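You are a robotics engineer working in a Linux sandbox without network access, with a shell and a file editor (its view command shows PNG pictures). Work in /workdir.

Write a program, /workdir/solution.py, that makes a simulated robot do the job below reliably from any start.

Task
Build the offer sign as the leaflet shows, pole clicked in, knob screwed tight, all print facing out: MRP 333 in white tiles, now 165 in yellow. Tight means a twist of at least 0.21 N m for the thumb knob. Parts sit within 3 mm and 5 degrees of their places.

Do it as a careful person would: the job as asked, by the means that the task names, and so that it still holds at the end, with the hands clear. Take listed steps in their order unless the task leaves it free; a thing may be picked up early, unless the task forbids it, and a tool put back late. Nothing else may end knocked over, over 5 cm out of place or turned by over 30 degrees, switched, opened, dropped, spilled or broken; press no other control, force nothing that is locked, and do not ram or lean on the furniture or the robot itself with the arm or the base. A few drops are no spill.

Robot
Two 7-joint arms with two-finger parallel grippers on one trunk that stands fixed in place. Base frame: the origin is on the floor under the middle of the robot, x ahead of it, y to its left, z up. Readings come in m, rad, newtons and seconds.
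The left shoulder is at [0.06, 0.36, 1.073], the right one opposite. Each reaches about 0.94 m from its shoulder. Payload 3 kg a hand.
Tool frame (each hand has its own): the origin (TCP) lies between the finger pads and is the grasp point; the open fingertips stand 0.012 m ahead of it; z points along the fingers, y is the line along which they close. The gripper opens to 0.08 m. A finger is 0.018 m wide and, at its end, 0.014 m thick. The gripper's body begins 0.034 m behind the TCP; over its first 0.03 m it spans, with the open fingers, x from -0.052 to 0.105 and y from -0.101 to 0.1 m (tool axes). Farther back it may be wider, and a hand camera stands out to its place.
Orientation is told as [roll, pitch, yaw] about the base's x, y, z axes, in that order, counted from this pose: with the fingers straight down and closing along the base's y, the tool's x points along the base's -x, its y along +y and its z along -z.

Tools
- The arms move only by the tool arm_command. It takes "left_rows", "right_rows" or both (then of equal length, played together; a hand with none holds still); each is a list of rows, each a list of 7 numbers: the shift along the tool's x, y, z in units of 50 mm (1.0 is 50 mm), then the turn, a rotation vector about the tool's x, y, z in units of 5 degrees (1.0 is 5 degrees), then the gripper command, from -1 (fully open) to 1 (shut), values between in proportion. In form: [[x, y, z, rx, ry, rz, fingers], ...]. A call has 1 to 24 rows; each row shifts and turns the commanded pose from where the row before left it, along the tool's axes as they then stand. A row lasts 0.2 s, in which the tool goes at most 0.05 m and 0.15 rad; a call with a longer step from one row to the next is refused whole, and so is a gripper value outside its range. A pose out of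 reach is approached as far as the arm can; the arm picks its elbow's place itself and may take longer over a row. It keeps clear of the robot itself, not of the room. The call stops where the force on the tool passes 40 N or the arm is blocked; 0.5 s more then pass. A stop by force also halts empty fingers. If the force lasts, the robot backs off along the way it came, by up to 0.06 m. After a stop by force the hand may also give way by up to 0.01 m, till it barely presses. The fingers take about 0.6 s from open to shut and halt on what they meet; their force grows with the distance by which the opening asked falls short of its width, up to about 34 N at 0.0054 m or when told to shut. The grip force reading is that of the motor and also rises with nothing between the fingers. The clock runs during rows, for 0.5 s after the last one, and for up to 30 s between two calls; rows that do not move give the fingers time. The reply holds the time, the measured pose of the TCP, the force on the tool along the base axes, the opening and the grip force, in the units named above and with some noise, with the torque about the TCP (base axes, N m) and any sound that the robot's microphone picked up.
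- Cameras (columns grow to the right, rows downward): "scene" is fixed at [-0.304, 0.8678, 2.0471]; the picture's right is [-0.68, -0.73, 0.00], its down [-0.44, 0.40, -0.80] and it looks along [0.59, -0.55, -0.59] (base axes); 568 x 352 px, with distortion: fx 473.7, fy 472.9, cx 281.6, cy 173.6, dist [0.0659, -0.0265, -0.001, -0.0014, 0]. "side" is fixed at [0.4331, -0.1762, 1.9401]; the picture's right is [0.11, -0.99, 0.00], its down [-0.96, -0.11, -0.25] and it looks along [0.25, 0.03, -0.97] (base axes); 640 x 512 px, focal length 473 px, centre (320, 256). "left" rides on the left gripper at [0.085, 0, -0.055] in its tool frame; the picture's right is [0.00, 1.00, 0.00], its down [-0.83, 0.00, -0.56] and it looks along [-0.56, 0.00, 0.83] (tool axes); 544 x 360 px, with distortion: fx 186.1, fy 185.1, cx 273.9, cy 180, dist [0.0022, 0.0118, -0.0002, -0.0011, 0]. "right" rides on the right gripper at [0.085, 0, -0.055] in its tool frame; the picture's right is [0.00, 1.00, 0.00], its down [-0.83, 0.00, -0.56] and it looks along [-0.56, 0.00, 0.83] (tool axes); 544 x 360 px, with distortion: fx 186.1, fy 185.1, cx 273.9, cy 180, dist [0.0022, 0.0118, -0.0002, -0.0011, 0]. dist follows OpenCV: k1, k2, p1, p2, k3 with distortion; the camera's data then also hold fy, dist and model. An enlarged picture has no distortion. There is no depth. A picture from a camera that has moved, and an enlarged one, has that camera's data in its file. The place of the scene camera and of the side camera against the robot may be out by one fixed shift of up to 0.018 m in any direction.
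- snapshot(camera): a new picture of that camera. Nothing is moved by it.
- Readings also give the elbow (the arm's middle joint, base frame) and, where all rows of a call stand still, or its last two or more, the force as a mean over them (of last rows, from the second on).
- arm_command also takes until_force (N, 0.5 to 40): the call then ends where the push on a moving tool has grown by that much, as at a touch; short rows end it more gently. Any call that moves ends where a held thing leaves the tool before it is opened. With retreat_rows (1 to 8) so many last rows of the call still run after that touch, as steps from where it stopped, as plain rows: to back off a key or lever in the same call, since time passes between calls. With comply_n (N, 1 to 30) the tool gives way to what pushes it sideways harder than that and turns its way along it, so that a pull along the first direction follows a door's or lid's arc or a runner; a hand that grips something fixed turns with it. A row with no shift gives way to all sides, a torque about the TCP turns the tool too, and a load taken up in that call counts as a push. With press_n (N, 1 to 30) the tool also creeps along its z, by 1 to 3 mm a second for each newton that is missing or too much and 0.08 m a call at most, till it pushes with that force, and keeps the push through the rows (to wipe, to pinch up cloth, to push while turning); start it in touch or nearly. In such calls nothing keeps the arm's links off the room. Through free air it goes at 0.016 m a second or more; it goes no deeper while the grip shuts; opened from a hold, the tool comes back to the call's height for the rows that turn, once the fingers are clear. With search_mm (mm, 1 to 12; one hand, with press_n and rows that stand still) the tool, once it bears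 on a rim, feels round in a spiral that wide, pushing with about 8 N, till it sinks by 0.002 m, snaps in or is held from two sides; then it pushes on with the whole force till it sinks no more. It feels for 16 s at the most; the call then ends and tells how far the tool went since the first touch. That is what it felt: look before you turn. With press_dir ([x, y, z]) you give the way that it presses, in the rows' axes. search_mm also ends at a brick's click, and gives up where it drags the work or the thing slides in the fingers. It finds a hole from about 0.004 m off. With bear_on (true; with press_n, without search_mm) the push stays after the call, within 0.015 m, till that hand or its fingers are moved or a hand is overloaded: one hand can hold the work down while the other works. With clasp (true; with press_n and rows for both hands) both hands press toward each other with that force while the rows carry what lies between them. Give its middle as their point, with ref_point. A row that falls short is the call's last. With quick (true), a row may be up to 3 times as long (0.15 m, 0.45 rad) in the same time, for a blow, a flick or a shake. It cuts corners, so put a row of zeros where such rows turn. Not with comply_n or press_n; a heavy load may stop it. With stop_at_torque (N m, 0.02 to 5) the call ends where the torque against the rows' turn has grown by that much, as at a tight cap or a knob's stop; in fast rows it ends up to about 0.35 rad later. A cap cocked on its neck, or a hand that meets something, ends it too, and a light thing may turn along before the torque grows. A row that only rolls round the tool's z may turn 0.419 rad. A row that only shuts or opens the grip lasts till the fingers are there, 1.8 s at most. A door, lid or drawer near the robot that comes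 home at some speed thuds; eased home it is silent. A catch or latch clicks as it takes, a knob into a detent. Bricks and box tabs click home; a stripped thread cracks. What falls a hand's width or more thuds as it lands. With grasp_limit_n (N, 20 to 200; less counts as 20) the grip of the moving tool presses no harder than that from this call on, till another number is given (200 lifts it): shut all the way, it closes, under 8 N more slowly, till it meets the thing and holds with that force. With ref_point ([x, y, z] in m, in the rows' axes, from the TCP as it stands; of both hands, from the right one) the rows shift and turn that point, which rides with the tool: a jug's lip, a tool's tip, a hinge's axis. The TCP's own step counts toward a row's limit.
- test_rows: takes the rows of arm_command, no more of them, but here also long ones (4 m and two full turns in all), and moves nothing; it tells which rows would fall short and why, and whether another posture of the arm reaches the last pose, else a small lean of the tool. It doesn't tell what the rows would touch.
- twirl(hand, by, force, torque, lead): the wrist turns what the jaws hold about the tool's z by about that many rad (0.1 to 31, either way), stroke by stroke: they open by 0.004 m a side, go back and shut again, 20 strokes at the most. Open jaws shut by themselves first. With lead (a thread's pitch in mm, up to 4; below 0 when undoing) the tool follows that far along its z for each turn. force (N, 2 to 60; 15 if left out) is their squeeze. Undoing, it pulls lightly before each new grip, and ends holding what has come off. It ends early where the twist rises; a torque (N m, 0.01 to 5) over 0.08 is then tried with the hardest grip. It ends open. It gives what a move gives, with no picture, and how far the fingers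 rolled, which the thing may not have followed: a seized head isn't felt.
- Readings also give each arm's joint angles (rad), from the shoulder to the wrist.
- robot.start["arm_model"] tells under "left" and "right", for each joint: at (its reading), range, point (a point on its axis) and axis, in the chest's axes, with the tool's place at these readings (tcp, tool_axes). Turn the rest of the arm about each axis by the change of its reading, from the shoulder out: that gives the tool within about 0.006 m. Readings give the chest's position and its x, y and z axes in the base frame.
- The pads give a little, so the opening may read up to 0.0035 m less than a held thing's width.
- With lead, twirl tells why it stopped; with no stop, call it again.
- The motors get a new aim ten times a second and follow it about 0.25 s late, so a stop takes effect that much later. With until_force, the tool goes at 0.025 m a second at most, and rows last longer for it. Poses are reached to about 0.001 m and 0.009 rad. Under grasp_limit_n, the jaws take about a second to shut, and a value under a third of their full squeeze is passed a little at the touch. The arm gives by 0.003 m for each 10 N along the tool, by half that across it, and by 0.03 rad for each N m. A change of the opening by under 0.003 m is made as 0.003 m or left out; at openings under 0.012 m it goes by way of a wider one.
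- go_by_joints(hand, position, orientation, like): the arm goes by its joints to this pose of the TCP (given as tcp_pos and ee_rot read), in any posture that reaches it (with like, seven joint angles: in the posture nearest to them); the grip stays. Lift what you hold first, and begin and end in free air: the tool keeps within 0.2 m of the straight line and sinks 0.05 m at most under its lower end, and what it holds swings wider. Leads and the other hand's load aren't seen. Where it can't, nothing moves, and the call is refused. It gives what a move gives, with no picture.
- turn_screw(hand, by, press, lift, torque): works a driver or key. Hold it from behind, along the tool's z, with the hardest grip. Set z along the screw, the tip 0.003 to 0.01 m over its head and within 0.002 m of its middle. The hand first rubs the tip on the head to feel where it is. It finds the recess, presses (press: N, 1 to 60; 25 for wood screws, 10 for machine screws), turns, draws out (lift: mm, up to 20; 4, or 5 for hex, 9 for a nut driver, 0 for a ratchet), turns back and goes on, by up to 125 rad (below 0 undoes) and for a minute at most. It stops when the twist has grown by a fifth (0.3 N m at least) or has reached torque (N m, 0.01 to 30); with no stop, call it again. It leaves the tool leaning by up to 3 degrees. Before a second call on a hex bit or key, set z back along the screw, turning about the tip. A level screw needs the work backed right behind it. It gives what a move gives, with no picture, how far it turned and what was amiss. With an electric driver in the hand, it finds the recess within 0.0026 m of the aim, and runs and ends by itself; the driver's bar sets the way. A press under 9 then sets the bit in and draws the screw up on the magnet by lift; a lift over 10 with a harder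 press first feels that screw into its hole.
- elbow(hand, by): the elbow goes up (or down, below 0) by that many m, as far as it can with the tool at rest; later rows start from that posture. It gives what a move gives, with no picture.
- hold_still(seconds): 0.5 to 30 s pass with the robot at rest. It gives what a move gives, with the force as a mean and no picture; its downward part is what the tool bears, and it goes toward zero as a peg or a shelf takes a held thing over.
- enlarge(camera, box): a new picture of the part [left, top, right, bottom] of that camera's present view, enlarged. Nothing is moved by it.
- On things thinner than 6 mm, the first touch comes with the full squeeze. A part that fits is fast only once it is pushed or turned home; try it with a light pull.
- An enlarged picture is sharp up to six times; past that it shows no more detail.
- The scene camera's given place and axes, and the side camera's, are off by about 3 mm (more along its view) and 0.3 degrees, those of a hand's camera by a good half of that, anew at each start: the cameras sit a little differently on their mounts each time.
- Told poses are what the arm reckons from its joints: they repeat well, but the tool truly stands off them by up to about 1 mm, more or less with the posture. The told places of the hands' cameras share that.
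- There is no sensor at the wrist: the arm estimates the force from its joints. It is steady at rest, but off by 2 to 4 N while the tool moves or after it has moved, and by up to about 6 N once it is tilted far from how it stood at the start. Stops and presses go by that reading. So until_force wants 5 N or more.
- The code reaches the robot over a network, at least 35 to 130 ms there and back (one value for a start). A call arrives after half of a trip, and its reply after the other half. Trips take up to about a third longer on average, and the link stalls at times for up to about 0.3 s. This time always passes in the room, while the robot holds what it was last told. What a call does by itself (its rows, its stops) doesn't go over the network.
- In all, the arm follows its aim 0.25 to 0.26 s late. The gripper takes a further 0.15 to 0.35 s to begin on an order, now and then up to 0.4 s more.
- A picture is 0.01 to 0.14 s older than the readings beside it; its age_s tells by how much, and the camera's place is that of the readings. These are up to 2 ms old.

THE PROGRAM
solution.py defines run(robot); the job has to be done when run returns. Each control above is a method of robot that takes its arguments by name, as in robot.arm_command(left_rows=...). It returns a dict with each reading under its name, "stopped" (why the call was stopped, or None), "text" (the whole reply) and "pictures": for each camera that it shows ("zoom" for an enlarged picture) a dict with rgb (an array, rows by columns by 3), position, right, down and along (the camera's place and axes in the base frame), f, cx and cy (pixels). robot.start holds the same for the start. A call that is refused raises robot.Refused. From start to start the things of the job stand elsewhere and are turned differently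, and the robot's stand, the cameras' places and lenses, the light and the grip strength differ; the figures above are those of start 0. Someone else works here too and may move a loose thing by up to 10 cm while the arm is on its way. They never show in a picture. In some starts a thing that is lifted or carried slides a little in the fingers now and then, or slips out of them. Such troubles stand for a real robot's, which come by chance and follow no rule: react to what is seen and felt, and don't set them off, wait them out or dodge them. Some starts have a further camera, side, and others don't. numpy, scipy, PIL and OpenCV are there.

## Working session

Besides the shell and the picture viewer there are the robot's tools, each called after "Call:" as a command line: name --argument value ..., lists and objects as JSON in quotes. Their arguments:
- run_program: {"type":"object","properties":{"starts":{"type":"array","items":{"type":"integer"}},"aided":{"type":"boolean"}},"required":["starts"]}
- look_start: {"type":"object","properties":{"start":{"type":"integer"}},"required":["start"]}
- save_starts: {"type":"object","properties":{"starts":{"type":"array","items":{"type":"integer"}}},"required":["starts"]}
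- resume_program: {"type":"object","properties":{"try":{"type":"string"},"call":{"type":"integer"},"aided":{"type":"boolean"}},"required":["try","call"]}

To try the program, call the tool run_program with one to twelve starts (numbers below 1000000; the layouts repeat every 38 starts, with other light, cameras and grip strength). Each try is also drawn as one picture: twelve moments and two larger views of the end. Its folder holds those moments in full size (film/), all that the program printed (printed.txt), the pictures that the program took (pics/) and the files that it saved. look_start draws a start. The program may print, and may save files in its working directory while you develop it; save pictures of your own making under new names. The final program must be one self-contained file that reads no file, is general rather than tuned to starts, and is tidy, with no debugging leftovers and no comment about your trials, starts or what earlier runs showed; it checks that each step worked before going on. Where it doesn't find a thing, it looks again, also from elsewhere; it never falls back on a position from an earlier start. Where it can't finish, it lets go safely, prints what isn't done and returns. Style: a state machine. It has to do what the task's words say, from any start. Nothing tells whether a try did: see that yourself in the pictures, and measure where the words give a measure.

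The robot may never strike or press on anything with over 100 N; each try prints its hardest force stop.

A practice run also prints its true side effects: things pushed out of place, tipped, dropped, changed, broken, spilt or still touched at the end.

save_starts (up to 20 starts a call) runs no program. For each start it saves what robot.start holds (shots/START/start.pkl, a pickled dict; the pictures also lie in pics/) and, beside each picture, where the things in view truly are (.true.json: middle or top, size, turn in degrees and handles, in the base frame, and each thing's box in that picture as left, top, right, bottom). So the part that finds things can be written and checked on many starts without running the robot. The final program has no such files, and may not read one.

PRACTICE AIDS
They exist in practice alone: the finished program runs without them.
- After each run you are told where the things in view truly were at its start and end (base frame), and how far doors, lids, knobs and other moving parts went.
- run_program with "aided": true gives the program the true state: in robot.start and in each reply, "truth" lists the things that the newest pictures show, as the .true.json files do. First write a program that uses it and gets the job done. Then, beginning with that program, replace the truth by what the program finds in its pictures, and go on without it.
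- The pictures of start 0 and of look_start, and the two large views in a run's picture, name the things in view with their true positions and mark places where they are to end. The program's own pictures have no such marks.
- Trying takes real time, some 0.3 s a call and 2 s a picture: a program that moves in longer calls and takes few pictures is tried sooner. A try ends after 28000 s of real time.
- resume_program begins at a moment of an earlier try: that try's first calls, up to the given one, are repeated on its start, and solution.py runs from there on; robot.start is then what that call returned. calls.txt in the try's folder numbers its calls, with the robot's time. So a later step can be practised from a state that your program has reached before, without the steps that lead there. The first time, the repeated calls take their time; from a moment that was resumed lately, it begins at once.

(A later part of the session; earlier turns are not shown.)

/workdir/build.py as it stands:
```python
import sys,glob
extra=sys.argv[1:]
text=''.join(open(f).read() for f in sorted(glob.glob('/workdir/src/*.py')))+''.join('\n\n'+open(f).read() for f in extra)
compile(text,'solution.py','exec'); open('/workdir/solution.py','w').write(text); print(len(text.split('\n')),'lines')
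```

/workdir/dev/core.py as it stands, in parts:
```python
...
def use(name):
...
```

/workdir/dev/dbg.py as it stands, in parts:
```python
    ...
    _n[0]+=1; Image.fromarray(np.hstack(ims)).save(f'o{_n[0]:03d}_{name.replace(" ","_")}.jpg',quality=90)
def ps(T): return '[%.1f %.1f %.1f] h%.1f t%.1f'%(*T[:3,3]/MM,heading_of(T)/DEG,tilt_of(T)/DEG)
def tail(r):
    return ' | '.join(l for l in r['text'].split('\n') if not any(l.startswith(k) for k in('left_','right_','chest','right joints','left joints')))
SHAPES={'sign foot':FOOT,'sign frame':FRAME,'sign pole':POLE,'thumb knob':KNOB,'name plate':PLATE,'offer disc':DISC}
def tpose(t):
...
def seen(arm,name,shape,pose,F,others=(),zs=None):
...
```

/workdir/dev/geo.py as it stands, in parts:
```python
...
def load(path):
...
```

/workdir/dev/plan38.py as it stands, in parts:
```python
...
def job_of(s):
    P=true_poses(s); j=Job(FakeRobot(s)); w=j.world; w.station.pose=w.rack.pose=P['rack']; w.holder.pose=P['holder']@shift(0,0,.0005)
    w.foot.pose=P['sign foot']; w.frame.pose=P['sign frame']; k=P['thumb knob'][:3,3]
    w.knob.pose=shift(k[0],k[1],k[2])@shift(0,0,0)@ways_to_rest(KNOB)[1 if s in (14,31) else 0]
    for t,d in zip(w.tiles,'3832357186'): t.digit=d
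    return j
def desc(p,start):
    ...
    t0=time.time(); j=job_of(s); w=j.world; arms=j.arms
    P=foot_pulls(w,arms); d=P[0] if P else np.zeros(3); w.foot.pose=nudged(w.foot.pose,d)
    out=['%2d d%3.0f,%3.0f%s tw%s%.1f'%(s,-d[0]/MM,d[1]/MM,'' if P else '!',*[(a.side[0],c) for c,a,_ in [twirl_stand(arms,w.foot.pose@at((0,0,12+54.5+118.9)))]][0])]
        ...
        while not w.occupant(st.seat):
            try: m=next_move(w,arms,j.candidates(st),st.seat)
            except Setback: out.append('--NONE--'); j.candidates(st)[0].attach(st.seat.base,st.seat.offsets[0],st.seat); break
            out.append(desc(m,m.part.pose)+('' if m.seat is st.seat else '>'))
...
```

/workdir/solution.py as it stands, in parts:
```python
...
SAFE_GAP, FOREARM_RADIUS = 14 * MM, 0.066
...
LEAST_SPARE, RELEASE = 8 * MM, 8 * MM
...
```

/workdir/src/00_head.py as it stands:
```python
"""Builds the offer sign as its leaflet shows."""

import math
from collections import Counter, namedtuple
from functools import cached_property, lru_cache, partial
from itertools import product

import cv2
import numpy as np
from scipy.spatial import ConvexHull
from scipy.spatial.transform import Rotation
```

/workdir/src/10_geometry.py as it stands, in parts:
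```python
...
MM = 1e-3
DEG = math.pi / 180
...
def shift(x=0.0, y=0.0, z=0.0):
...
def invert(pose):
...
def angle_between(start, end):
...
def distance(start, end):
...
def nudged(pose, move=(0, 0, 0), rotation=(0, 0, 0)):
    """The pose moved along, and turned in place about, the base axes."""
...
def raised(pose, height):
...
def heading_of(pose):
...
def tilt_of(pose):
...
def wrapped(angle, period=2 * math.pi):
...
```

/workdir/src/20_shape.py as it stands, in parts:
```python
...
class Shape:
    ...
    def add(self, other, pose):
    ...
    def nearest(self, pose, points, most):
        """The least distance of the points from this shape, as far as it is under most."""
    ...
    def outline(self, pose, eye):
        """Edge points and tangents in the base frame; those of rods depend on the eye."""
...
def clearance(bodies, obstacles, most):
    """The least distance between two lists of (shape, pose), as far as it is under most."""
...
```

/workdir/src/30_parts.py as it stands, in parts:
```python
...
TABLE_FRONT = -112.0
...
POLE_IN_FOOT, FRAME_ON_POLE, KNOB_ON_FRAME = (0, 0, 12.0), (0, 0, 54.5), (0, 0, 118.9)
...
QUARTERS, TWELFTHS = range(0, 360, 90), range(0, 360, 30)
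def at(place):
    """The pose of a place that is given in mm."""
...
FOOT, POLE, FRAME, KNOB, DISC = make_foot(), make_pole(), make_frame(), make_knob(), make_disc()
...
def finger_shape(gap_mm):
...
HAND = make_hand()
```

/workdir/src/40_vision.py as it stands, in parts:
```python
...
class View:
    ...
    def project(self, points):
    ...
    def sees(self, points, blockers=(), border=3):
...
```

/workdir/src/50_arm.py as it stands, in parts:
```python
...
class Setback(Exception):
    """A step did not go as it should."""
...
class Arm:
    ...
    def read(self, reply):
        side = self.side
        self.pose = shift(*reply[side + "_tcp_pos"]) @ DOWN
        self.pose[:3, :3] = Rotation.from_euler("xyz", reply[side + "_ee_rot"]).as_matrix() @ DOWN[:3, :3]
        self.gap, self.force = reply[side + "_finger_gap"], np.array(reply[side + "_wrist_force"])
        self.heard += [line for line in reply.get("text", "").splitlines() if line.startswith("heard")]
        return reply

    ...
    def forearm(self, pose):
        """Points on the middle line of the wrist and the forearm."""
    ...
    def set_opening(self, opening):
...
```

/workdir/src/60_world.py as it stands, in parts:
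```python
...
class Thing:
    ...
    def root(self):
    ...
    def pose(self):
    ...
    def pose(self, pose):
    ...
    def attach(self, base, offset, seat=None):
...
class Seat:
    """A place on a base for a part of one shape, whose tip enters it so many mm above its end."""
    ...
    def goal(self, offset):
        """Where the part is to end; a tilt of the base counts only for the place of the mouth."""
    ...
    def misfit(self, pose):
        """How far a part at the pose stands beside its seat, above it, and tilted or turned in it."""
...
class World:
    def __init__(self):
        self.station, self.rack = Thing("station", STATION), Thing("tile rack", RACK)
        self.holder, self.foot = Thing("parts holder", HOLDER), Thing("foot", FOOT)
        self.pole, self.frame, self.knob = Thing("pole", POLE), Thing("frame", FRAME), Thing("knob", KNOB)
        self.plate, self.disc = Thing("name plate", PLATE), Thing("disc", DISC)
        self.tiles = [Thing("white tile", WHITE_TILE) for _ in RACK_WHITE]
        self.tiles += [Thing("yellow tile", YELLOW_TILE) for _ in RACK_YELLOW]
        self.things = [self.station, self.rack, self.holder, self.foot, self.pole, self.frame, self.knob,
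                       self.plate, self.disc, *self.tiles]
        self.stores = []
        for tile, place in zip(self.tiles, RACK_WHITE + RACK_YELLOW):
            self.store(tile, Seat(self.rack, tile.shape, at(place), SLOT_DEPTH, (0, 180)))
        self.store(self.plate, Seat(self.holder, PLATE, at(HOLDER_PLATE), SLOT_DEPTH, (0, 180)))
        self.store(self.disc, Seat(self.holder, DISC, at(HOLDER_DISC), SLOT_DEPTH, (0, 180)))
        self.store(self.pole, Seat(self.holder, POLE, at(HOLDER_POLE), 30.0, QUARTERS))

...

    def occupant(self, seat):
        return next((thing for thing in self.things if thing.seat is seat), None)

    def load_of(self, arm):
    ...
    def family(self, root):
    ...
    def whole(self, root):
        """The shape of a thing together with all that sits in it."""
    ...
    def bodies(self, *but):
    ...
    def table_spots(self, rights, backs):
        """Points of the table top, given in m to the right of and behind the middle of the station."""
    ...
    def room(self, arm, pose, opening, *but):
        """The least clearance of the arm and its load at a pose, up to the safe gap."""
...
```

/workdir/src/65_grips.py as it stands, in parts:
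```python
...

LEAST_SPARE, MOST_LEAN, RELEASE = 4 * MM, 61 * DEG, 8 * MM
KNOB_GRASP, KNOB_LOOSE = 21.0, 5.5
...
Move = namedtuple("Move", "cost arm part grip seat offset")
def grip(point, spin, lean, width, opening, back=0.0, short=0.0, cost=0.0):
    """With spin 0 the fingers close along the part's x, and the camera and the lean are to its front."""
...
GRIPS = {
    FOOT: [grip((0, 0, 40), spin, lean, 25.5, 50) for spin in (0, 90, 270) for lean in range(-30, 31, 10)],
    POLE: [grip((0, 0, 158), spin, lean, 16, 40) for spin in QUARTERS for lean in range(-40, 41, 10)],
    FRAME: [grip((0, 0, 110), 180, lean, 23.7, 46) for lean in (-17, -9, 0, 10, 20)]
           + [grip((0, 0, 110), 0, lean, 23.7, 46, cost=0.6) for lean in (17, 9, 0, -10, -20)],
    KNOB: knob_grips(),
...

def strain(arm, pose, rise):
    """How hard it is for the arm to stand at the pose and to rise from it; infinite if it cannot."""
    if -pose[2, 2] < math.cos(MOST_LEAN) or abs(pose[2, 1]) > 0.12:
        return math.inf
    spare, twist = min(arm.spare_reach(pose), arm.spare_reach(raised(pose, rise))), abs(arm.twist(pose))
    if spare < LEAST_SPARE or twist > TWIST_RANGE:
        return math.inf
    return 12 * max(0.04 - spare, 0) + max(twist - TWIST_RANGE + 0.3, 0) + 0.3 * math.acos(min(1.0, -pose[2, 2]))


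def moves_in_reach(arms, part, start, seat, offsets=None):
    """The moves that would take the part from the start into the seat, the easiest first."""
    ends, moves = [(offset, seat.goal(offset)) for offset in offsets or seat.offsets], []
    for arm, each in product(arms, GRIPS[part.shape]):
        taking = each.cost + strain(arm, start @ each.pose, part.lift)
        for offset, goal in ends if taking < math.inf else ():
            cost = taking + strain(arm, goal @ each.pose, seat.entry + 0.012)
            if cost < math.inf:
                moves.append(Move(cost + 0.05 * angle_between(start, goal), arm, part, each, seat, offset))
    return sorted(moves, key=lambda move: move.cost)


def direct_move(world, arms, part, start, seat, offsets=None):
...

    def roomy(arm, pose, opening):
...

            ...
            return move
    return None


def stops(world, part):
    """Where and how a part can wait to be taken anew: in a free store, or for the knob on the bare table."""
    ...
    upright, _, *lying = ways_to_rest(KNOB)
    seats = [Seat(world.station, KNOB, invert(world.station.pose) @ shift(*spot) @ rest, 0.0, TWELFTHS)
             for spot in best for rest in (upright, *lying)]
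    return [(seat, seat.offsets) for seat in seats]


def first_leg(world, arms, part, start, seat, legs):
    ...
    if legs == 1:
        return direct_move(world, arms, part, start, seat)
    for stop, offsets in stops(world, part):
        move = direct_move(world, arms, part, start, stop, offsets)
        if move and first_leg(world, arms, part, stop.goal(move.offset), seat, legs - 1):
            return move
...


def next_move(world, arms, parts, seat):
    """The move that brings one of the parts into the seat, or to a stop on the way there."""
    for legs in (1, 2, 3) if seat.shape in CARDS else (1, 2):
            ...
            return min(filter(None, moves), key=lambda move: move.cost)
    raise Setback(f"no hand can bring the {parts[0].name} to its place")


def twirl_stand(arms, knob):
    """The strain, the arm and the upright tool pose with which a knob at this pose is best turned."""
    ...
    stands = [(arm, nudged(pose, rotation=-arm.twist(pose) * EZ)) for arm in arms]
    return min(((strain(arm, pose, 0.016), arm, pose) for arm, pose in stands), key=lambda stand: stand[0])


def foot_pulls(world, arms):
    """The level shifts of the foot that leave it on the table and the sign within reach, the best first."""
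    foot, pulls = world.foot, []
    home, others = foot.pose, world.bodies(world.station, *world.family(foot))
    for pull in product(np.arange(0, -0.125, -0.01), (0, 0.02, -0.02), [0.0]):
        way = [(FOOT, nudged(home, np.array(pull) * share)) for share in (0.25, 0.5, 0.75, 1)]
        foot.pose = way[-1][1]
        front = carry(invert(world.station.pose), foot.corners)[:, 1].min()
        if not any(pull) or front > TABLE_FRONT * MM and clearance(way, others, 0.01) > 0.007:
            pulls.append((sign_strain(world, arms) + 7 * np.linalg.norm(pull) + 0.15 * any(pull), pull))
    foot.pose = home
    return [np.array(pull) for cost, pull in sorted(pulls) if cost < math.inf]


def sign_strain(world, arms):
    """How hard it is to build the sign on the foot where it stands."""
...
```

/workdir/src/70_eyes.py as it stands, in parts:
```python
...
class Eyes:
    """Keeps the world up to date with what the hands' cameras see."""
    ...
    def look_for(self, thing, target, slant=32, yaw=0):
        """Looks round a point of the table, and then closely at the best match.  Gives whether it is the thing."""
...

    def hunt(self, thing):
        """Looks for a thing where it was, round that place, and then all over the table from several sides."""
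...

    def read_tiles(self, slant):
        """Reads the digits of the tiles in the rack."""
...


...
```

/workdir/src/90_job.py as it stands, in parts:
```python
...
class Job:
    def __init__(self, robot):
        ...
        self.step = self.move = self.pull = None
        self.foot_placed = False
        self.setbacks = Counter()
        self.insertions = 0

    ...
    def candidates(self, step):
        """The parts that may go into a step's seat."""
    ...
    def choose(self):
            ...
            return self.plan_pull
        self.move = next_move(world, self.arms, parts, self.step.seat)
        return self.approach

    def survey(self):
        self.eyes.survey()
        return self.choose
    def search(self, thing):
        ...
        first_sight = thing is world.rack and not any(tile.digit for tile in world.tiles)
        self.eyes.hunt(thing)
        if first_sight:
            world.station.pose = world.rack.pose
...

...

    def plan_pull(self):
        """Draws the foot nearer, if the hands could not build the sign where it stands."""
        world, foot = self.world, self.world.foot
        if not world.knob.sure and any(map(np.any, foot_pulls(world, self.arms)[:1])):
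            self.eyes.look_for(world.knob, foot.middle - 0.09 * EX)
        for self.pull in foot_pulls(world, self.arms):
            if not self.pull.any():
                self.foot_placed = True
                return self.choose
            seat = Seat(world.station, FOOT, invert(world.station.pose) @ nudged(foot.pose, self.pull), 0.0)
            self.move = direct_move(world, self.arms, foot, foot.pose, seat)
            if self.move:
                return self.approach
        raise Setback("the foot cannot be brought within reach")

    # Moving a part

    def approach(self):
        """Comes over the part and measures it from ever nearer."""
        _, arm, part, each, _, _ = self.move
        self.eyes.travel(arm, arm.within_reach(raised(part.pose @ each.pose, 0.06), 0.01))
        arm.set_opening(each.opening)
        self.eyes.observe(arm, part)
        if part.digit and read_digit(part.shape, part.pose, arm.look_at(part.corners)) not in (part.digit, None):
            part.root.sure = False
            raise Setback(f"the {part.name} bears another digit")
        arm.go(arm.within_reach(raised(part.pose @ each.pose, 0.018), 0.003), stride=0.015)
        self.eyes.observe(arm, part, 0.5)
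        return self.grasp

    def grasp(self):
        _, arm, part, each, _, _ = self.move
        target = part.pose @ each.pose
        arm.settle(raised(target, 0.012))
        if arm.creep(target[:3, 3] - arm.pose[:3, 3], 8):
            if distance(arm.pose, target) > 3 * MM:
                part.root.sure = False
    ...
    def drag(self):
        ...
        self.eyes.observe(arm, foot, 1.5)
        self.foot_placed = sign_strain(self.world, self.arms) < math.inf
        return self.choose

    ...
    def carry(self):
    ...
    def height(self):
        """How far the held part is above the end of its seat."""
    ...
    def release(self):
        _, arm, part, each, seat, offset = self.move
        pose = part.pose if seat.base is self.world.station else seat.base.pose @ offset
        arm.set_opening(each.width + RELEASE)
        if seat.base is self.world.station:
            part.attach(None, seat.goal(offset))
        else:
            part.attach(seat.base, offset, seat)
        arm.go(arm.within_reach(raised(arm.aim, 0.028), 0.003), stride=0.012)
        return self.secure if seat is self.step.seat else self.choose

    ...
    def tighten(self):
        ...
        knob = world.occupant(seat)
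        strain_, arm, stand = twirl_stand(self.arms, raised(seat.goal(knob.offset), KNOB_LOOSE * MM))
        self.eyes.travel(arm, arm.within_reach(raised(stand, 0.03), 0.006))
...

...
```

```bash
cd /workdir && wc -l src/*
cat > dev/why.py <<'EOF'
exec(open('/workdir/dev/core.py').read()); use('plan38')
def blockers(w,arm,pose,op,part):
    o=[]
    for t in w.things:
        if t is part or not t.known: continue
        for n,S in (('f',finger_shape(round(op/MM))),('h',HAND)):
            c=clearance([(S,pose)],[t.body],.01)
            if c<.0004: o.append('%s:%s%.0f'%(t.name,n,c/MM))
        c=t.shape.nearest(t.pose,arm.forearm(pose),.1)-FOREARM_RADIUS
        if c<.0004: o.append('%s:arm%.0f'%(t.name,c/MM))
    return ','.join(o)
def why(s,k,n=8):
    j=job_of(s); w=j.world; w.foot.pose=nudged(w.foot.pose,foot_pulls(w,j.arms)[0])
    for st in j.steps[:k]: j.candidates(st)[0].attach(st.seat.base,st.seat.offsets[0],st.seat)
    st=j.steps[k]; part=j.candidates(st)[0]; print(s,part.name,ps(part.pose),'->',ps(st.seat.goal(st.seat.offsets[0]))); seen=set()
    for p in moves_in_reach(j.arms,part,part.pose,st.seat):
        if (p.arm,id(p.grip)) in seen: continue
        seen.add((p.arm,id(p.grip))); T=part.pose@p.grip.pose
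        print('  ',desc(p,part.pose),(p.grip.pose[:3,3]/MM).round(),'cam',T[:3,0].round(1),'z',T[:3,2].round(1),'| take',blockers(w,p.arm,T,p.grip.opening,part),'| leave',blockers(w,p.arm,raised(st.seat.goal(p.offset),p.grip.short)@p.grip.pose,p.grip.width+RELEASE,part))
        if len(seen)>=n: break
if __name__=='__main__':
    for a in sys.argv[1:]: why(*map(int,a.split(',')))
EOF
python3 dev/why.py 2,9,10 5,2,12 20,2,6
```

```text
   11 src/00_head.py
   88 src/10_geometry.py
  162 src/20_shape.py
  206 src/30_parts.py
  282 src/40_vision.py
   43 src/45_digits.py
  239 src/50_arm.py
  179 src/60_world.py
  165 src/65_grips.py
  167 src/70_eyes.py
  364 src/90_job.py
 1906 total
2 name plate [695.0 -155.0 884.0] h0.0 t0.0 -> [723.8 87.9 1047.8] h15.0 t0.0
   L27/0.3  [ 0.  0. 42.] cam [ 0.   0.9 -0.5] z [-0.  -0.5 -0.9] | take frame:h-10,yellow tile:h-8 | leave 
   L18/0.4  [ 0.  0. 42.] cam [ 0.   1.  -0.3] z [-0.  -0.3 -1. ] | take frame:h-9,yellow tile:h-6 | leave 
   L36/0.4  [ 0.  0. 42.] cam [ 0.   0.8 -0.6] z [-0.  -0.6 -0.8] | take frame:h-8,frame:arm-6,white tile:arm-14,white tile:arm-16,white tile:h-8,white tile:arm-16,yellow tile:h-15 | leave 
   L27/0.4  [-12.   0.  42.] cam [ 0.   0.9 -0.5] z [-0.  -0.5 -0.9] | take frame:h-13,frame:arm-2,white tile:h-2,yellow tile:h-10,yellow tile:h-6 | leave 
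   L18/0.4  [-12.   0.  42.] cam [ 0.   1.  -0.3] z [-0.  -0.3 -1. ] | take frame:h-12,yellow tile:h-8,yellow tile:h-1 | leave 
   L18/0.5  [-25.   0.  42.] cam [ 0.   1.  -0.3] z [-0.  -0.3 -1. ] | take frame:h-13,yellow tile:h-10,yellow tile:h-12 | leave 
   L27/0.5  [12.  0. 42.] cam [ 0.   0.9 -0.5] z [-0.  -0.5 -0.9] | take frame:h-8,yellow tile:h-5 | leave 
   L45/0.5  [ 0.  0. 42.] cam [ 0.   0.7 -0.7] z [-0.  -0.7 -0.7] | take foot:h-4,frame:h-13,frame:arm-13,white tile:arm-33,white tile:h-16,white tile:arm-33,white tile:h-16,white tile:arm-33,yellow tile:h-28,yellow tile:h-6 | leave 
   L36/0.5  [12.  0. 42.] cam [ 0.   0.8 -0.6] z [-0.  -0.6 -0.8] | take frame:h-6,frame:arm-3,white tile:arm-2,white tile:arm-16,white tile:h-4,white tile:arm-16,yellow tile:h-6 | leave 
   L36/0.5  [-12.   0.  42.] cam [ 0.   0.8 -0.6] z [-0.  -0.6 -0.8] | take frame:h-10,frame:arm-10,white tile:arm-16,white tile:h-6,white tile:arm-16,white tile:h-11,white tile:arm-16,yellow tile:h-19 | leave 
5 knob [681.0 -221.0 884.0] h0.0 t0.0 -> [702.0 -28.0 1061.2] h0.0 t0.0
   R 0/0.0  [ 0.  0. 21.] cam [-1.  0.  0.] z [ 0.  0. -1.] | take frame:f-7,frame:h-11,disc:h-2 | leave 
   R 0/0.0  [ 0.  0. 21.] cam [-1.  0.  0.] z [ 0.  0. -1.] | take frame:f-7,frame:h-11,disc:h-2 | leave 
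   R 0/0.0  [ 0.  0. 21.] cam [-0.9 -0.5  0. ] z [ 0.  0. -1.] | take parts holder:f-3,frame:f-8,frame:h-12,name plate:f-5 | leave 
   R 0/0.0  [ 0.  0. 21.] cam [-0.9 -0.5  0. ] z [ 0.  0. -1.] | take parts holder:f-3,frame:f-8,frame:h-12,name plate:f-5 | leave 
   R 0/0.0  [ 0.  0. 21.] cam [-0.5 -0.9  0. ] z [ 0.  0. -1.] | take parts holder:f-6,name plate:f-5 | leave 
   R 0/0.0  [ 0.  0. 21.] cam [-0.5 -0.9  0. ] z [ 0.  0. -1.] | take parts holder:f-6,name plate:f-5 | leave 
   R 0/0.0  [ 0.  0. 21.] cam [-0. -1.  0.] z [ 0.  0. -1.] | take parts holder:f-5,name plate:f-2 | leave 
   R 0/0.0  [ 0.  0. 21.] cam [-0. -1.  0.] z [ 0.  0. -1.] | take parts holder:f-5,name plate:f-2 | leave 
   R 0/0.0  [ 0.  0. 21.] cam [ 0.5 -0.9  0. ] z [ 0.  0. -1.] | take parts holder:f-5,name plate:f-7 | leave 
   R 0/0.0  [ 0.  0. 21.] cam [ 0.5 -0.9  0. ] z [ 0.  0. -1.] | take parts holder:f-5,name plate:f-7 | leave 
   R 0/0.0  [ 0.  0. 21.] cam [ 0.9 -0.5  0. ] z [ 0.  0. -1.] | take frame:f-4,frame:h-8,disc:h0 | leave 
   R 0/0.0  [ 0.  0. 21.] cam [ 0.9 -0.5  0. ] z [ 0.  0. -1.] | take frame:f-4,frame:h-8,disc:h0 | leave 
20 knob [976.0 -440.0 876.0] h0.0 t0.0 -> [744.4 -81.3 1061.2] h-10.0 t0.0
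   R50/1.1  [ 0. -2. 18.] cam [-0.6  0.  -0.8] z [ 0.8  0.  -0.6] | take station:h-30,parts holder:h-15,disc:arm-32 | leave 
   R50/1.2  [-0. -2. 18.] cam [ 0.6 -0.   0.8] z [ 0.8 -0.  -0.6] | take station:h-0,disc:arm-32 | leave 
   R45/1.7  [ 0. -6. 23.] cam [-0.7  0.  -0.7] z [ 0.7  0.  -0.7] | take station:h-26,parts holder:h-15,disc:arm-22 | leave 
   R45/1.7  [-0. -6. 23.] cam [ 0.7 -0.   0.7] z [ 0.7 -0.  -0.7] | take disc:arm-22 | leave 
```

```bash
cd /workdir && python3 - <<'EOF'
p='src/65_grips.py'; t=open(p).read()
t=t.replace('''LEAST_SPARE, MOST_LEAN, RELEASE = 4 * MM, 61 * DEG, 8 * MM''','''MOST_LEAN, RELEASE = 61 * DEG, 8 * MM''')
t=t.replace('''def strain(arm, pose, rise):''','''def strain(arm, pose, rise, least_spare=10 * MM):''').replace("spare < LEAST_SPARE","spare < least_spare")
t=t.replace("strain(arm, start @ each.pose, part.lift)\n","strain(arm, start @ each.pose, part.lift, 4 * MM)\n")
t=t.replace('''        return direct_move(world, arms, part, start, seat)
    for stop''','''        return direct_move(world, arms, part, start, seat)
    if not direct_move(world, arms, part, start, world.bare_place(part.shape, start), least_spare=4 * MM):
        return None
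    for stop''')
t=t.replace('''    seats = [Seat(world.station, KNOB, invert(world.station.pose) @ shift(*spot) @ rest, 0.0, TWELFTHS)
             for spot in best for rest in (upright, *lying)]
''','''    seats = [world.bare_place(KNOB, shift(*spot) @ rest) for spot in best for rest in (upright, *lying)]
''')
a=t.index('def moves_in_reach'); b=t.index('def stops(')
t=t[:a]+'''def roomy(world, arm, part, pose, opening):
    """Whether the hand has room round a part at this pose, and on its way there from above."""
    return all(world.room(arm, raised(pose, rise), opening, part) > 0.4 * MM for rise in (0, 0.012, 0.025))


def takes(arms, part, start):
    """The strain, arm and grip of each way within reach to take a part that stands at the start."""
    ways = [(each.cost + strain(arm, start @ each.pose, part.lift, 4 * MM), arm, each)
            for arm, each in product(arms, GRIPS[part.shape])]
    return [way for way in ways if way[0] < math.inf]


def direct_move(world, arms, part, start, seat, offsets=None):
    """The easiest move from the start into the seat for which the hand has reach and room, or None."""
    moves = []
    for (taking, arm, each), offset in product(takes(arms, part, start), offsets or seat.offsets):
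        goal = seat.base.pose @ offset
        cost = taking + strain(arm, goal @ each.pose, seat.entry + 0.012)
        if cost < math.inf:
            moves.append(Move(cost + 0.05 * angle_between(start, goal), arm, part, each, seat, offset))
    cramped = set()
    for move in sorted(moves, key=lambda move: move.cost):
        _, arm, _, each, _, offset = move
        if (arm, id(each)) in cramped or not roomy(world, arm, part, start @ each.pose, each.opening):
            cramped.add((arm, id(each)))
        elif roomy(world, arm, part, raised(seat.goal(offset), each.short) @ each.pose, each.width + RELEASE):
            return move
    return None


'''+t[b:]
t=t.replace('''    if not direct_move(world, arms, part, start, world.bare_place(part.shape, start), least_spare=4 * MM):
''','''    if not any(roomy(world, arm, part, start @ each.pose, each.opening) for _, arm, each in takes(arms, part, start)):
''')
t=t.replace('''    """The move that brings one of the parts into the seat, or to a stop on the way there."""''','''    """The move that brings one of the parts into the seat, or to a stop on the way there, or None."""''')
t=t.replace('''    raise Setback(f"no hand can bring the {parts[0].name} to its place")''','''    return None''')
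a=t.index('def foot_pulls')
t=t[:a]+'''def foot_pulls(world, arms):
    """The free level shifts of the foot after which a hand can turn the knob, the best first."""
    foot, pulls = world.foot, []
    others = world.bodies(world.station, *world.family(foot))
    for pull in product(np.arange(0, -0.125, -0.01), (0, 0.02, -0.02), [0.0]):
        way = [(FOOT, nudged(foot.pose, np.array(pull) * share)) for share in (0.25, 0.5, 0.75, 1)]
        end, length = way[-1][1], float(np.linalg.norm(pull))
        front = carry(invert(world.station.pose) @ end, FOOT.corners)[:, 1].min()
        if not length or front > TABLE_FRONT * MM and clearance(way, others, 0.01) > 0.007:
            knob = end @ at(POLE_IN_FOOT) @ at(FRAME_ON_POLE) @ at(KNOB_ON_FRAME)
            pulls.append((twirl_stand(arms, knob)[0] + 13 * length + 0.2 * bool(length) + 4 * abs(pull[1]), pull))
    return [np.array(pull) for cost, pull in sorted(pulls) if cost < math.inf]
'''
open(p,'w').write(t)

p='src/60_world.py'; t=open(p).read()
t=t.replace('''    def occupant(self''','''    def bare_place(self, shape, pose):
        """A place on the table, as a seat."""
        return Seat(self.station, shape, invert(self.station.pose) @ pose, 0.0, TWELFTHS if shape is KNOB else (0,))

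    def set_in(self, part, seat, offset):
        if seat.base is self.station:
            part.attach(None, seat.goal(offset))
            part.sure = True
        else:
            part.attach(seat.base, offset, seat)

    @contextmanager
    def supposing(self):
        """Undoes, on leaving, all that was changed in the world."""
        saved = [dict(vars(thing)) for thing in self.things]
        yield
        for thing, state in zip(self.things, saved):
            vars(thing).update(state)

    def occupant(self''')
open(p,'w').write(t)

p='src/00_head.py'; t=open(p).read()
t=t.replace("from functools","from contextlib import contextmanager\nfrom functools")
open(p,'w').write(t)

p='src/70_eyes.py'; t=open(p).read()
a=t.index('    def hunt('); b=t.index('    def read_tiles')
t=t[:a]+'''    def hunt(self, thing, most=None):
        """Looks for a thing where it was, round that place, and then all over the table from several sides."""
        world = self.world
        hint = thing.middle if thing.known else carry(world.station.pose, (0.7, 0.05, 0))
        table = sorted(world.table_spots(np.arange(-0.18, 0.95, 0.22), (-0.02, 0.18)),
                       key=lambda spot: np.linalg.norm(spot - hint))
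        looks = [(target, slant, yaw) for slant, yaw in ((32, 0), (26, 45), (26, -45))
                 for target in [hint] * thing.known + table]
        return any(self.look_for(thing, *look) for look in looks[:most])

'''+t[b:]
open(p,'w').write(t)

p='src/90_job.py'; t=open(p).read()
t=t.replace('''        self.eyes.hunt(thing)
        if first_sight:''','''        if not self.eyes.hunt(thing):
            print(f"The {thing.name} is nowhere to be seen.")
            return self.give_up
        if first_sight:''')
a=t.index('    def plan_pull'); b=t.index('    # Moving a part')
t=t[:a]+'''    def plan_pull(self):
        """Draws the foot nearer, if the hands could not build the sign where it stands."""
        world, foot = self.world, self.world.foot
        if not self.knob_sought:
            self.knob_sought = True
            self.eyes.hunt(world.knob, 6)
        trials = []
        for pull in foot_pulls(world, self.arms)[:12]:
            move = direct_move(world, self.arms, foot, foot.pose, world.bare_place(FOOT, nudged(foot.pose, pull)))
            if move or not pull.any():
                trials.append((self.rehearse(pull), pull, move))
                if trials[-1][0] == 0:
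                    break
        if not trials:
            raise Setback("the foot cannot be brought within reach")
        _, self.pull, self.move = min(trials, key=lambda trial: trial[0])
        self.foot_placed = not self.pull.any()
        return self.choose if self.foot_placed else self.approach

    def rehearse(self, pull):
        """How many steps could not be planned once the foot is pulled so far."""
        world, failures = self.world, 0
        with world.supposing():
            world.foot.pose = nudged(world.foot.pose, pull)
            for step in self.steps:
                while not world.occupant(step.seat):
                    parts = self.candidates(step)
                    move = next_move(world, self.arms, parts, step.seat) if parts[0].known else None
                    if move:
                        world.set_in(move.part, move.seat, move.offset)
                    else:
                        failures += parts[0].known
                        world.set_in(parts[0], step.seat, step.seat.offsets[0])
        return failures

'''+t[b:]
t=t.replace('''        self.move = next_move(world, self.arms, parts, self.step.seat)
        return self.approach''','''        self.move = next_move(world, self.arms, parts, self.step.seat)
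        if not self.move:
            parts[0].root.sure = False
            raise Setback(f"no hand can bring the {parts[0].name} to its place")
        return self.approach''')
t=t.replace("        self.foot_placed = False\n","        self.foot_placed = self.knob_sought = False\n")
t=t.replace('''        self.foot_placed = sign_strain(self.world, self.arms) < math.inf
''','''        self.foot_placed = distance(foot.pose, self.move.seat.goal(self.move.offset)) < 4 * MM
''')
t=t.replace('''        pose = part.pose if seat.base is self.world.station else seat.base.pose @ offset
        arm.set_opening(each.width + RELEASE)
        if seat.base is self.world.station:
            part.attach(None, seat.goal(offset))
        else:
            part.attach(seat.base, offset, seat)
''','''        arm.set_opening(each.width + RELEASE)
        self.world.set_in(part, seat, offset)
''')
t=t.replace("strain_, arm, stand = twirl_stand","_, arm, stand = twirl_stand")
open(p,'w').write(t)

p='dev/plan38.py'; t=open(p).read()
a=t.index("    P=foot_pulls"); b=t.index("    out=[")
t=t[:a]+"    j.knob_sought=True; j.plan_pull(); d=j.pull; P=1; w.foot.pose=nudged(w.foot.pose,d)\n"+t[b:]
t=t.replace('''            try: m=next_move(w,arms,j.candidates(st),st.seat)
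            except Setback: out''','''            m=next_move(w,arms,j.candidates(st),st.seat)
            if not m: out''')
open(p,'w').write(t)
EOF
timeout 570 python3 dev/plan38.py $(seq 0 37)
```

```text
 0 d 50,  0 twr0.3 R20/0.2  R 9/0.2  R10/0.1  L28/0.0e L 0/0.5 > L28/0.0e L28/0.0e L28/0.0e R28/0.0e R35/0.1e R18/0.2  R 0/0.0  2s
 1 d 60,  0 twr0.3 R10/0.1  R 9/0.1  R27/0.3  L28/0.0e L 0/0.5 > L28/0.0e L28/0.0e L28/0.0e L28/0.0e L28/0.0e R18/0.2  R 0/0.0  2s
 2 d 50, 20 twl0.3 R30/0.3  --NONE-- R27/0.3  L28/0.0e L 0/0.5 > L28/0.0e L28/0.0e L28/0.0e L28/0.0e L18/0.7 > L28/0.0e --NONE-- R45/0.8  6sTraceback (most recent call last):
  File "/workdir/dev/plan38.py", line 13, in <module>
    j.knob_sought=True; j.plan_pull(); d=j.pull; P=1; w.foot.pose=nudged(w.foot.pose,d)
                        ~~~~~~~~~~~^^
  File "/workdir/src/90_job.py", line 139, in plan_pull
    raise Setback("the foot cannot be brought within reach")
Setback: the foot cannot be brought within reach
```

```bash
cd /workdir && python3 - <<'EOF'
p='src/65_grips.py'; t=open(p).read()
t=t.replace("strain(arm, pose, 0.016), arm, pose)","strain(arm, pose, 0.008), arm, pose)")
t=t.replace("product(np.arange(0, -0.125, -0.01), (0, 0.02, -0.02), [0.0])","product(np.arange(0, -0.13, -0.008), (0, 0.02, -0.02), [0.0])")
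t=t.replace('''        front = carry(invert(world.station.pose) @ end, FOOT.corners)[:, 1].min()
        if not length or front > TABLE_FRONT * MM and''','''        overhang = max(TABLE_FRONT * MM - carry(invert(world.station.pose) @ end, FOOT.corners)[:, 1].min(), 0)
        if not length or overhang < 0.02 and''')
t=t.replace('''            pulls.append((twirl_stand(arms, knob)[0] + 13 * length + 0.2 * bool(length) + 4 * abs(pull[1]), pull))''','''            bother = 13 * length + 0.2 * bool(length) + 4 * abs(pull[1]) + 30 * overhang
            pulls.append((twirl_stand(arms, knob)[0] + bother, pull))''')
open(p,'w').write(t)
EOF
sed -i 's/foot_pulls(world, self.arms)\[:12\]/foot_pulls(world, self.arms)[:16]/' src/90_job.py
timeout 570 python3 dev/plan38.py $(seq 0 37)
```

```text
 0 d 48,  0 twr0.3 R20/0.2  R17/0.2  R10/0.1  L28/0.0e L 0/0.5 > L28/0.0e L28/0.0e L28/0.0e R28/0.0e R35/0.1e R18/0.2  R 0/0.0  2s
 1 d 48,  0 twr0.4 R10/0.1  R17/0.2  R27/0.3  L28/0.0e L49/0.2e L28/0.0e L28/0.0e L28/0.0e L28/0.0e R18/0.3  R 9/0.1  1s
 2 d 64,  0 twl0.2 R20/0.2  R17/0.3  R20/0.2  L28/0.0e L 0/0.5 > L28/0.0e L28/0.0e L28/0.0e L28/0.0e L 0/0.5 > L28/0.0e R27/0.7  R36/0.6  13s
 3 d 80,  0 twr0.3 R20/0.2  R17/0.2  R10/0.1  L28/0.0e L 0/0.5 > L28/0.0e L28/0.0e L28/0.0e L28/0.0e L 0/0.5 > L28/0.0e R18/0.3  R 9/0.1  3s
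 4 d 40,  0 twl0.3 R20/0.2  R17/0.4  R27/0.3  L28/0.0e L49/0.2e L28/0.0e L28/0.0e L28/0.0e L28/0.0e L 9/0.2  R18/0.2  1s
 5 d 48, 20 twl0.3 R10/0.2  R17/0.3  R10/0.3  L28/0.0e L 9/0.6 > L28/0.0e L28/0.0e L28/0.0e L28/0.0e L28/0.0e R27/0.3  R 9/0.1  37s
 6 d 32,  0 twl0.0 R20/0.3  R17/0.5  R20/0.6  L28/0.0e L 0/0.5 > L28/0.0e L28/0.0e L28/0.0e L28/0.0e L28/0.0e L 9/0.4  R 9/0.1  6s
 7 d -0,  0 twl0.1 R10/0.2  R17/0.2  R10/0.2  L28/0.0e L42/0.2e L28/0.0e L28/0.0e L28/0.0e L28/0.0e L 0/0.0  R18/0.2  2s
 8 d -0,  0 twr0.2 R10/0.1  R 9/0.1  R10/0.1  L28/0.0e L28/0.0e L28/0.0e L28/0.0e L28/0.0e L28/0.0e L 9/0.1  R 0/0.0  2s
 9 d 40,  0 twr0.3 R10/0.1  R 9/0.1  R10/0.1  L28/0.0e L42/0.2e L49/0.3e R28/0.0e R28/0.0e L49/0.5e R18/0.3  R 0/0.2  2s
10 d -0,  0 twl0.0 R20/0.2  R17/0.4  L 0/0.0  L28/0.0e L42/0.2e L28/0.0e L28/0.0e L28/0.0e L28/0.0e L 0/0.0  R 9/0.1  2s
11 d -0,  0 twr0.1 R10/0.1  R 0/0.8  R10/0.1  L28/0.0e L35/0.1e L28/0.0e L28/0.0e R28/0.0e R28/0.0e R 9/0.2  R 0/0.0  2s
12 d 80,  0 twl0.3 R20/0.2  R17/0.4  R20/0.2  L28/0.0e L 0/0.5 > L28/0.0e L28/0.0e L28/0.0e L28/0.0e L 0/0.5 > L28/0.0e R27/0.5  R18/0.2  3s
13 d 64,  0 twr0.3 R20/0.2  R 9/0.2  R10/0.1  L28/0.0e L 0/0.5 > L28/0.0e L28/0.0e L28/0.0e L28/0.0e L28/0.0e R18/0.2  R 0/0.0  2s
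14 d -0,  0 twl0.0 R20/0.2  R17/0.4  R40/0.8 > R40/0.8  L28/0.0e L 0/0.5 > L28/0.0e L28/0.0e L28/0.0e L28/0.0e L28/0.0e L 0/0.0  L18/0.2  4s
15 d -0,  0 twl0.0 R10/0.1  R17/0.2  R10/0.1  L28/0.0e L 0/0.5 > L28/0.0e L28/0.0e L28/0.0e L28/0.0e L28/0.0e L 0/0.0  R18/0.2  2s
16 d 32,  0 twr0.3 R20/0.2  R 9/0.1  R27/0.6  L28/0.0e L 0/0.5 > L28/0.0e L49/0.2e L35/0.1e R35/0.1e R35/0.1e R18/0.3  R 0/0.2  2s
17 d  8,  0 twl0.3 R20/0.2  R17/0.4  R20/0.2  L28/0.0e L28/0.0e L28/0.0e L28/0.0e L28/0.0e L28/0.0e L 0/0.0  L27/0.3  2s
18 d -0,  0 twl0.0 R20/0.2  L10/0.8  R20/0.2  L28/0.0e L28/0.0e L28/0.0e L28/0.0e L28/0.0e L28/0.0e L 0/0.0  R 9/0.1  2s
19 d 64,  0 twl0.4 R20/0.2  R17/0.3  R40/0.7  L28/0.0e L 0/0.5 > L28/0.0e L28/0.0e L28/0.0e L28/0.0e L 0/0.5 > L28/0.0e R27/0.5  R18/0.2  3s
20 d 56,  0 twr0.3 R20/0.2  R 9/0.4  --NONE-- L28/0.0e L 0/0.5 > L28/0.0e L28/0.0e L28/0.0e L28/0.0e L28/0.0e R18/0.2  R 0/0.0  15s
21 d -0,  0 twr0.0 R 0/0.0  R 0/0.0  R10/0.1  L28/0.0e L28/0.0e L28/0.0e L28/0.0e L28/0.0e L28/0.0e R 0/0.0  R 0/0.0  2s
22 d 16,  0 twl0.3 R20/0.2  R17/0.2  R10/0.2  L28/0.0e L28/0.0e L28/0.0e L28/0.0e L28/0.0e L28/0.0e L 0/0.0  R 9/0.1  2s
23 d 72,-20 twr0.3 R20/0.2  R17/0.2  R10/0.1  L28/0.0e L 0/0.5 > L28/0.0e L28/0.0e L28/0.0e L28/0.0e L 0/0.5 > L28/0.0e R18/0.2  R 0/0.1  3s
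24 d -0,  0 twl0.0 R 0/0.0  R 0/0.0  R20/0.2  L28/0.0e L28/0.0e L28/0.0e L28/0.0e L28/0.0e L28/0.0e R 0/0.0  R 0/0.0  2s
25 d 32,  0 twl0.3 R10/0.1  R 9/0.2  R10/0.1  L28/0.0e L 0/0.5 > L28/0.0e L28/0.0e L28/0.0e L28/0.0e L28/0.0e R18/0.2  R 0/0.1  2s
26 d 40,  0 twr0.3 R10/0.1  R 9/0.2  R10/0.1  L28/0.0e L42/0.2e L28/0.0e L28/0.0e L28/0.0e R28/0.0e R18/0.3  R 9/0.1  2s
27 d -0,  0 twr0.0 R 0/0.0  R 0/0.0  R10/0.1  L28/0.0e L28/0.0e L28/0.0e L28/0.0e L28/0.0e L28/0.0e R 0/0.0  R 0/0.0  2s
28 d 64,  0 twr0.4 R20/0.2  R17/0.2  R10/0.1  L28/0.0e L 0/0.5 > L28/0.0e L28/0.0e L28/0.0e L28/0.0e L 0/0.5 > L28/0.0e R18/0.3  R 9/0.1  3s
29 d 40,  0 twr0.3 R20/0.2  R 9/0.2  R10/0.1  L28/0.0e L 0/0.5 > L28/0.0e L28/0.0e L28/0.0e L28/0.0e L42/0.2e R18/0.2  R 0/0.1  2s
30 d -0,  0 twl0.0 R20/0.2  R17/0.2  R20/0.2  L28/0.0e L 0/0.5 > L28/0.0e L28/0.0e L28/0.0e L28/0.0e L28/0.0e L 0/0.0  L18/0.2  2s
31 d 16,  0 twl0.3 R20/0.2  R17/0.4  R40/0.8 > R40/0.8  L28/0.0e L 0/0.5 > L28/0.0e L28/0.0e L28/0.0e L28/0.0e L28/0.0e L18/0.2  R36/0.4  3s
32 d 48,  0 twl0.3 R20/0.3  R17/0.4  R20/0.2  L28/0.0e L 0/0.5 > L28/0.0e L28/0.0e L28/0.0e L28/0.0e L49/0.2e R27/0.5  R18/0.2  2s
33 d112,  0 twl0.1 R30/0.3  R17/0.5  R20/0.2  L28/0.0e L 0/0.5 > L28/0.0e L28/0.0e L28/0.0e L28/0.0e L 0/0.5 > L28/0.0e R27/0.6  R18/0.2  20s
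34 d -0,  0 twr0.0 R 0/0.0  R 0/0.2  L 0/0.0  L28/0.0e L28/0.0e L28/0.0e L28/0.0e L28/0.0e L28/0.0e L 0/0.0  R 0/0.0  2s
35 d 40,  0 twr0.3 R10/0.1  R 9/0.1  R10/0.1  L28/0.0e L35/0.1e L49/0.2e R28/0.0e R28/0.0e L49/0.5e R27/0.3  R 0/0.2  2s
36 d -0,  0 twr0.0 R 0/0.0  R 0/0.0  R 0/0.0  L28/0.0e L28/0.0e L28/0.0e L28/0.0e L28/0.0e L28/0.0e R 0/0.0  R 0/0.0  2s
37 d -0,  0 twr0.0 R 0/0.0  R 0/0.0  R 0/0.0  L28/0.0e L 0/0.5 > L28/0.0e L28/0.0e L28/0.0e L28/0.0e L28/0.0e R 0/0.0  R 0/0.0  2s
```

```bash
cd /workdir && cat > dev/trace.py <<'EOF'
import time as _time, pickle as _pickle
from PIL import Image
np.set_printoptions(precision=1,suppress=True,linewidth=200)
_log=open('log.txt','w'); _S={'calls':0,'truth':[],'time':0,'n':0,'t0':_time.time()}
def log(*a): print(*a,file=_log,flush=True)
def ps(T): return '[%.1f %.1f %.1f] h%.1f t%.1f'%(*T[:3,3]/MM,heading_of(T)/DEG,tilt_of(T)/DEG)
def snap(name,views,items,gain=1.5):
    ims=[]
    for view in views:
        im=np.clip(view.rgb*float(gain),0,255).astype(np.uint8).copy()
        for shape,pose in items:
            p,t=shape.outline(pose,view.eye); s=view.sees(p,items)
            for u in view.project(p[s])[0]: cv2.circle(im,(int(round(u[0]*16)),int(round(u[1]*16))),10,(255,60,255),-1,cv2.LINE_AA,4)
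        ims.append(cv2.resize(im,(544,358)) if im.shape[:2]!=(358,544) else im)
    _S['n']+=1; f=f'o{_S["n"]:03d}_{name.replace(" ","_")}.jpg'; Image.fromarray(np.hstack(ims)).save(f,quality=85); return f[:4]
_call=Arm.call
def call(self,control,**k):
    _S['calls']+=1; r=_call(self,control,**k); _S['time']=r.get('time',_S['time'])
    if r.get('truth'): _S['truth']=r['truth']
    extra=[l for l in r.get('text','').split('\n') if l.startswith(('heard','stopped','fingers rolled'))]
    if extra: log('      ',self.side,control,'#%d'%_S['calls'],extra,r.get(self.side+'_wrist_force'),r.get(self.side+'_finger_gap'))
    return r
Arm.call=call
def truth_error(thing,pose):
    key={'foot':'sign foot','pole':'sign pole','frame':'sign frame','knob':'thumb knob','disc':'offer disc','tile rack':'tile holder','parts holder':'sign parts holder'}.get(thing.name,thing.name).split()
    m=carry(pose,thing.shape.middle); c=[t for t in _S['truth'] if all(k in t['name'] for k in key) and 'centre' in t]
    if not c: return ''
    t=min(c,key=lambda t:np.linalg.norm(m-t['centre'])); return ' err %s h%.0f tilt%s'%((m-t['centre'])/MM,wrapped(heading_of(pose)-(t.get('yaw',0)+90)*DEG)/DEG,t.get('tilt'))
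_fit=fit
def fit(*a,**k):
    _S['fit']=_fit(*a,**k); return _S['fit']
_measure=Eyes.measure
def measure(self,thing,views,freedom,pivot=None):
    before=thing.pose; ok=_measure(self,thing,views,freedom,pivot); m=_S['fit']
    f=snap(thing.name,views,[(thing.shape,m.pose)])
    log('     ',f,'fit',thing.name,'%.2f'%m.score,'moved',(carry(m.pose,thing.shape.middle)-carry(before,thing.shape.middle))/MM,'%.1fdeg'%(angle_between(before,m.pose)/DEG),truth_error(thing,m.pose),'' if ok else 'FAILED'); return ok
Eyes.measure=measure
_find=Eyes.find
def find_(self,thing,spots,views):
    t0=_time.time(); m=_find(self,thing,spots,views)
    if m.pose is None: log('      find',thing.name,'nothing'); return m
    f=snap('find '+thing.name,views[-2:],[(self.world.whole(thing),m.pose)])
    log('     ',f,'find',thing.name,'%.2f'%m.score,ps(m.pose),truth_error(thing,m.pose),'%.0fs'%(_time.time()-t0)); return m
Eyes.find=find_
_look_for=Eyes.look_for
def look_for(self,thing,*a):
    ok=_look_for(self,thing,*a)
    if ok or _S['fit'].score>.25: log('      look_for',thing.name,ok,'%.2f'%_S['fit'].score,truth_error(thing,_S['fit'].pose))
    return ok
Eyes.look_for=look_for
def _traced(name):
    inner=getattr(Job,name)
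    def outer(self,*a):
        note=''
        if name=='approach':
            m=self.move; z=(m.part.pose@m.grip.pose)[:3,2]; note='%s %s %s lean %.0f cost %.2f -> %s'%(m.arm.side,m.part.name,m.part.digit or '',math.degrees(math.acos(min(1,-z[2]))),m.cost,m.seat.base.name)
        if name=='search': note=a[0].name
        if name=='drag': note=self.pull/MM
        if name not in('choose','secure'): log('#%d %.0fs/%.0fs'%(_S['calls'],_S['time'],_time.time()-_S['t0']),name,note)
        if name=='choose':
            _S['saves']=_S.get('saves',{}); _S['saves'][_S['calls']]=1; save(self,'state%04d.pkl'%_S['calls'])
        try: r=inner(self,*a)
        except Setback as e: log('   SETBACK',e); raise
        if name=='grasp': log('      gap %.1f'%(self.move.arm.gap/MM))
        if name=='insert': log('      height %.1f'%(self.height()/MM),self.move.arm.force)
        if name=='verify': p=self.world.occupant(self.step.seat); a,b,c=p.seat.misfit(p.pose); log('      misfit %.1f %.1f %.1f'%(a/MM,b/MM,c/DEG))
        return r
    outer.__name__=name; setattr(Job,name,outer)
for _n in 'calibrate choose survey search read_tiles plan_pull approach grasp drag carry align insert click release secure tighten press_home verify inspect recover give_up finish'.split():
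    if hasattr(Job,_n): _traced(_n)
def save(job,f):
    w=job.world; seats=w.stores+[s.seat for s in job.steps]
    if any(w.load_of(a) for a in job.arms): return
    _pickle.dump({'things':[dict(vars(t),shape=None,base=w.things.index(t.base) if t.base else None,seat=seats.index(t.seat) if t.seat else None) for t in w.things],
      'arms':[{k:v for k,v in vars(a).items() if k!='robot'} for a in job.arms],'job':{k:getattr(job,k) for k in('foot_placed','knob_sought')}},open(f,'wb'))
def resume(robot,start,f,call):
    robot.start=_pickle.load(open(f'/workdir/shots/{start%38}/start.pkl','rb')); job=Job(robot); d=_pickle.load(open(f,'rb')); w=job.world; seats=w.stores+[s.seat for s in job.steps]
    for t,v in zip(w.things,d['things']): vars(t).update(v,shape=t.shape,base=None if v['base'] is None else w.things[v['base']],seat=None if v['seat'] is None else seats[v['seat']])
    for a,v in zip(job.arms,d['arms']): vars(a).update(v)
    vars(job).update(d['job']); job.calibrate=job.choose; _S['calls']=call; return job
EOF
python3 build.py dev/trace.py
```

```text
2020 lines
```

Call:
run_program --starts '[37]' --aided true

```text
start 37: the program ran to its end; ended at 50 s after 28 calls; force stops 0; side effects: none; picture: runs/025_start37/film.png
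truly, at the start (base frame, m): sign foot middle [0.606, -0.075, 0.9], turned -87.0 degrees; sign frame middle [0.664, -0.303, 0.944], turned -90.0 degrees; name plate middle [0.545, -0.255, 0.906], turned -90.0 degrees; offer disc middle [0.565, -0.365, 0.929], turned -90.0 degrees; white number three tile middle [0.552, 0.349, 0.905], turned -90.0 degrees; white number three tile middle [0.552, 0.235, 0.905], turned -90.0 degrees; white number three tile middle [0.552, 0.121, 0.905], turned -90.0 degrees; yellow number one tile middle [0.608, 0.235, 0.914], turned -90.0 degrees; yellow number six tile middle [0.608, 0.121, 0.914], turned -90.0 degrees; yellow number five tile middle [0.608, 0.349, 0.914], turned -90.0 degrees; sign pole middle [0.7, -0.443, 0.974], turned -90.0 degrees; thumb knob middle [0.522, -0.523, 0.888], turned -163.0 degrees; price card middle [0.866, 0.339, 1.214], turned -90.0 degrees; sign parts holder middle [0.62, -0.325, 0.895], turned -90.0 degrees; offer sign leaflet middle [0.78, 0.292, 1.009], turned -78.0 degrees; yellow number seven tile middle [0.608, 0.292, 0.914], turned -90.0 degrees
truly, at the end (base frame, m): sign foot middle [0.606, -0.075, 0.9], turned -87.0 degrees; sign frame middle [0.664, -0.303, 0.944], turned -90.0 degrees; name plate middle [0.545, -0.255, 0.906], turned -90.0 degrees; offer disc middle [0.565, -0.365, 0.929], turned -90.0 degrees; white number three tile middle [0.552, 0.349, 0.905], turned -90.0 degrees; white number three tile middle [0.552, 0.235, 0.905], turned -90.0 degrees; white number three tile middle [0.552, 0.121, 0.905], turned -90.0 degrees; yellow number one tile middle [0.608, 0.235, 0.914], turned -90.0 degrees; yellow number six tile middle [0.608, 0.121, 0.914], turned -90.0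 degrees; yellow number five tile middle [0.608, 0.349, 0.914], turned -90.0 degrees; sign pole middle [0.7, -0.443, 0.974], turned -90.0 degrees; thumb knob middle [0.522, -0.523, 0.888], turned -163.0 degrees; white number eight tile middle [0.552, 0.292, 0.905], turned -90.0 degrees; yellow number seven tile middle [0.608, 0.292, 0.914], turned -90.0 degrees; sign parts holder middle [0.62, -0.325, 0.895], turned -90.0 degrees; number tile holder middle [0.58, 0.235, 0.887], turned -90.0 degrees
Setback: no camera can be brought there.
Setback: no camera can be brought there.
Setback: no camera can be brought there.
Setback: no camera can be brought there.
Setback: no camera can be brought there.
Setback: no camera can be brought there.
Setback: no camera can be brought there.
Setback: no camera can be brought there.
Setback: no camera can be brought there.
Not done: pole clicked into the foot; frame on the pole; knob screwed tight; yellow 1 in the now row; yellow 6 in the now row; yellow 5 in the now row; white 3 in the MRP row; white 3 in the MRP row; white 3 in the MRP row; name plate in the frame; disc in the frame.
```

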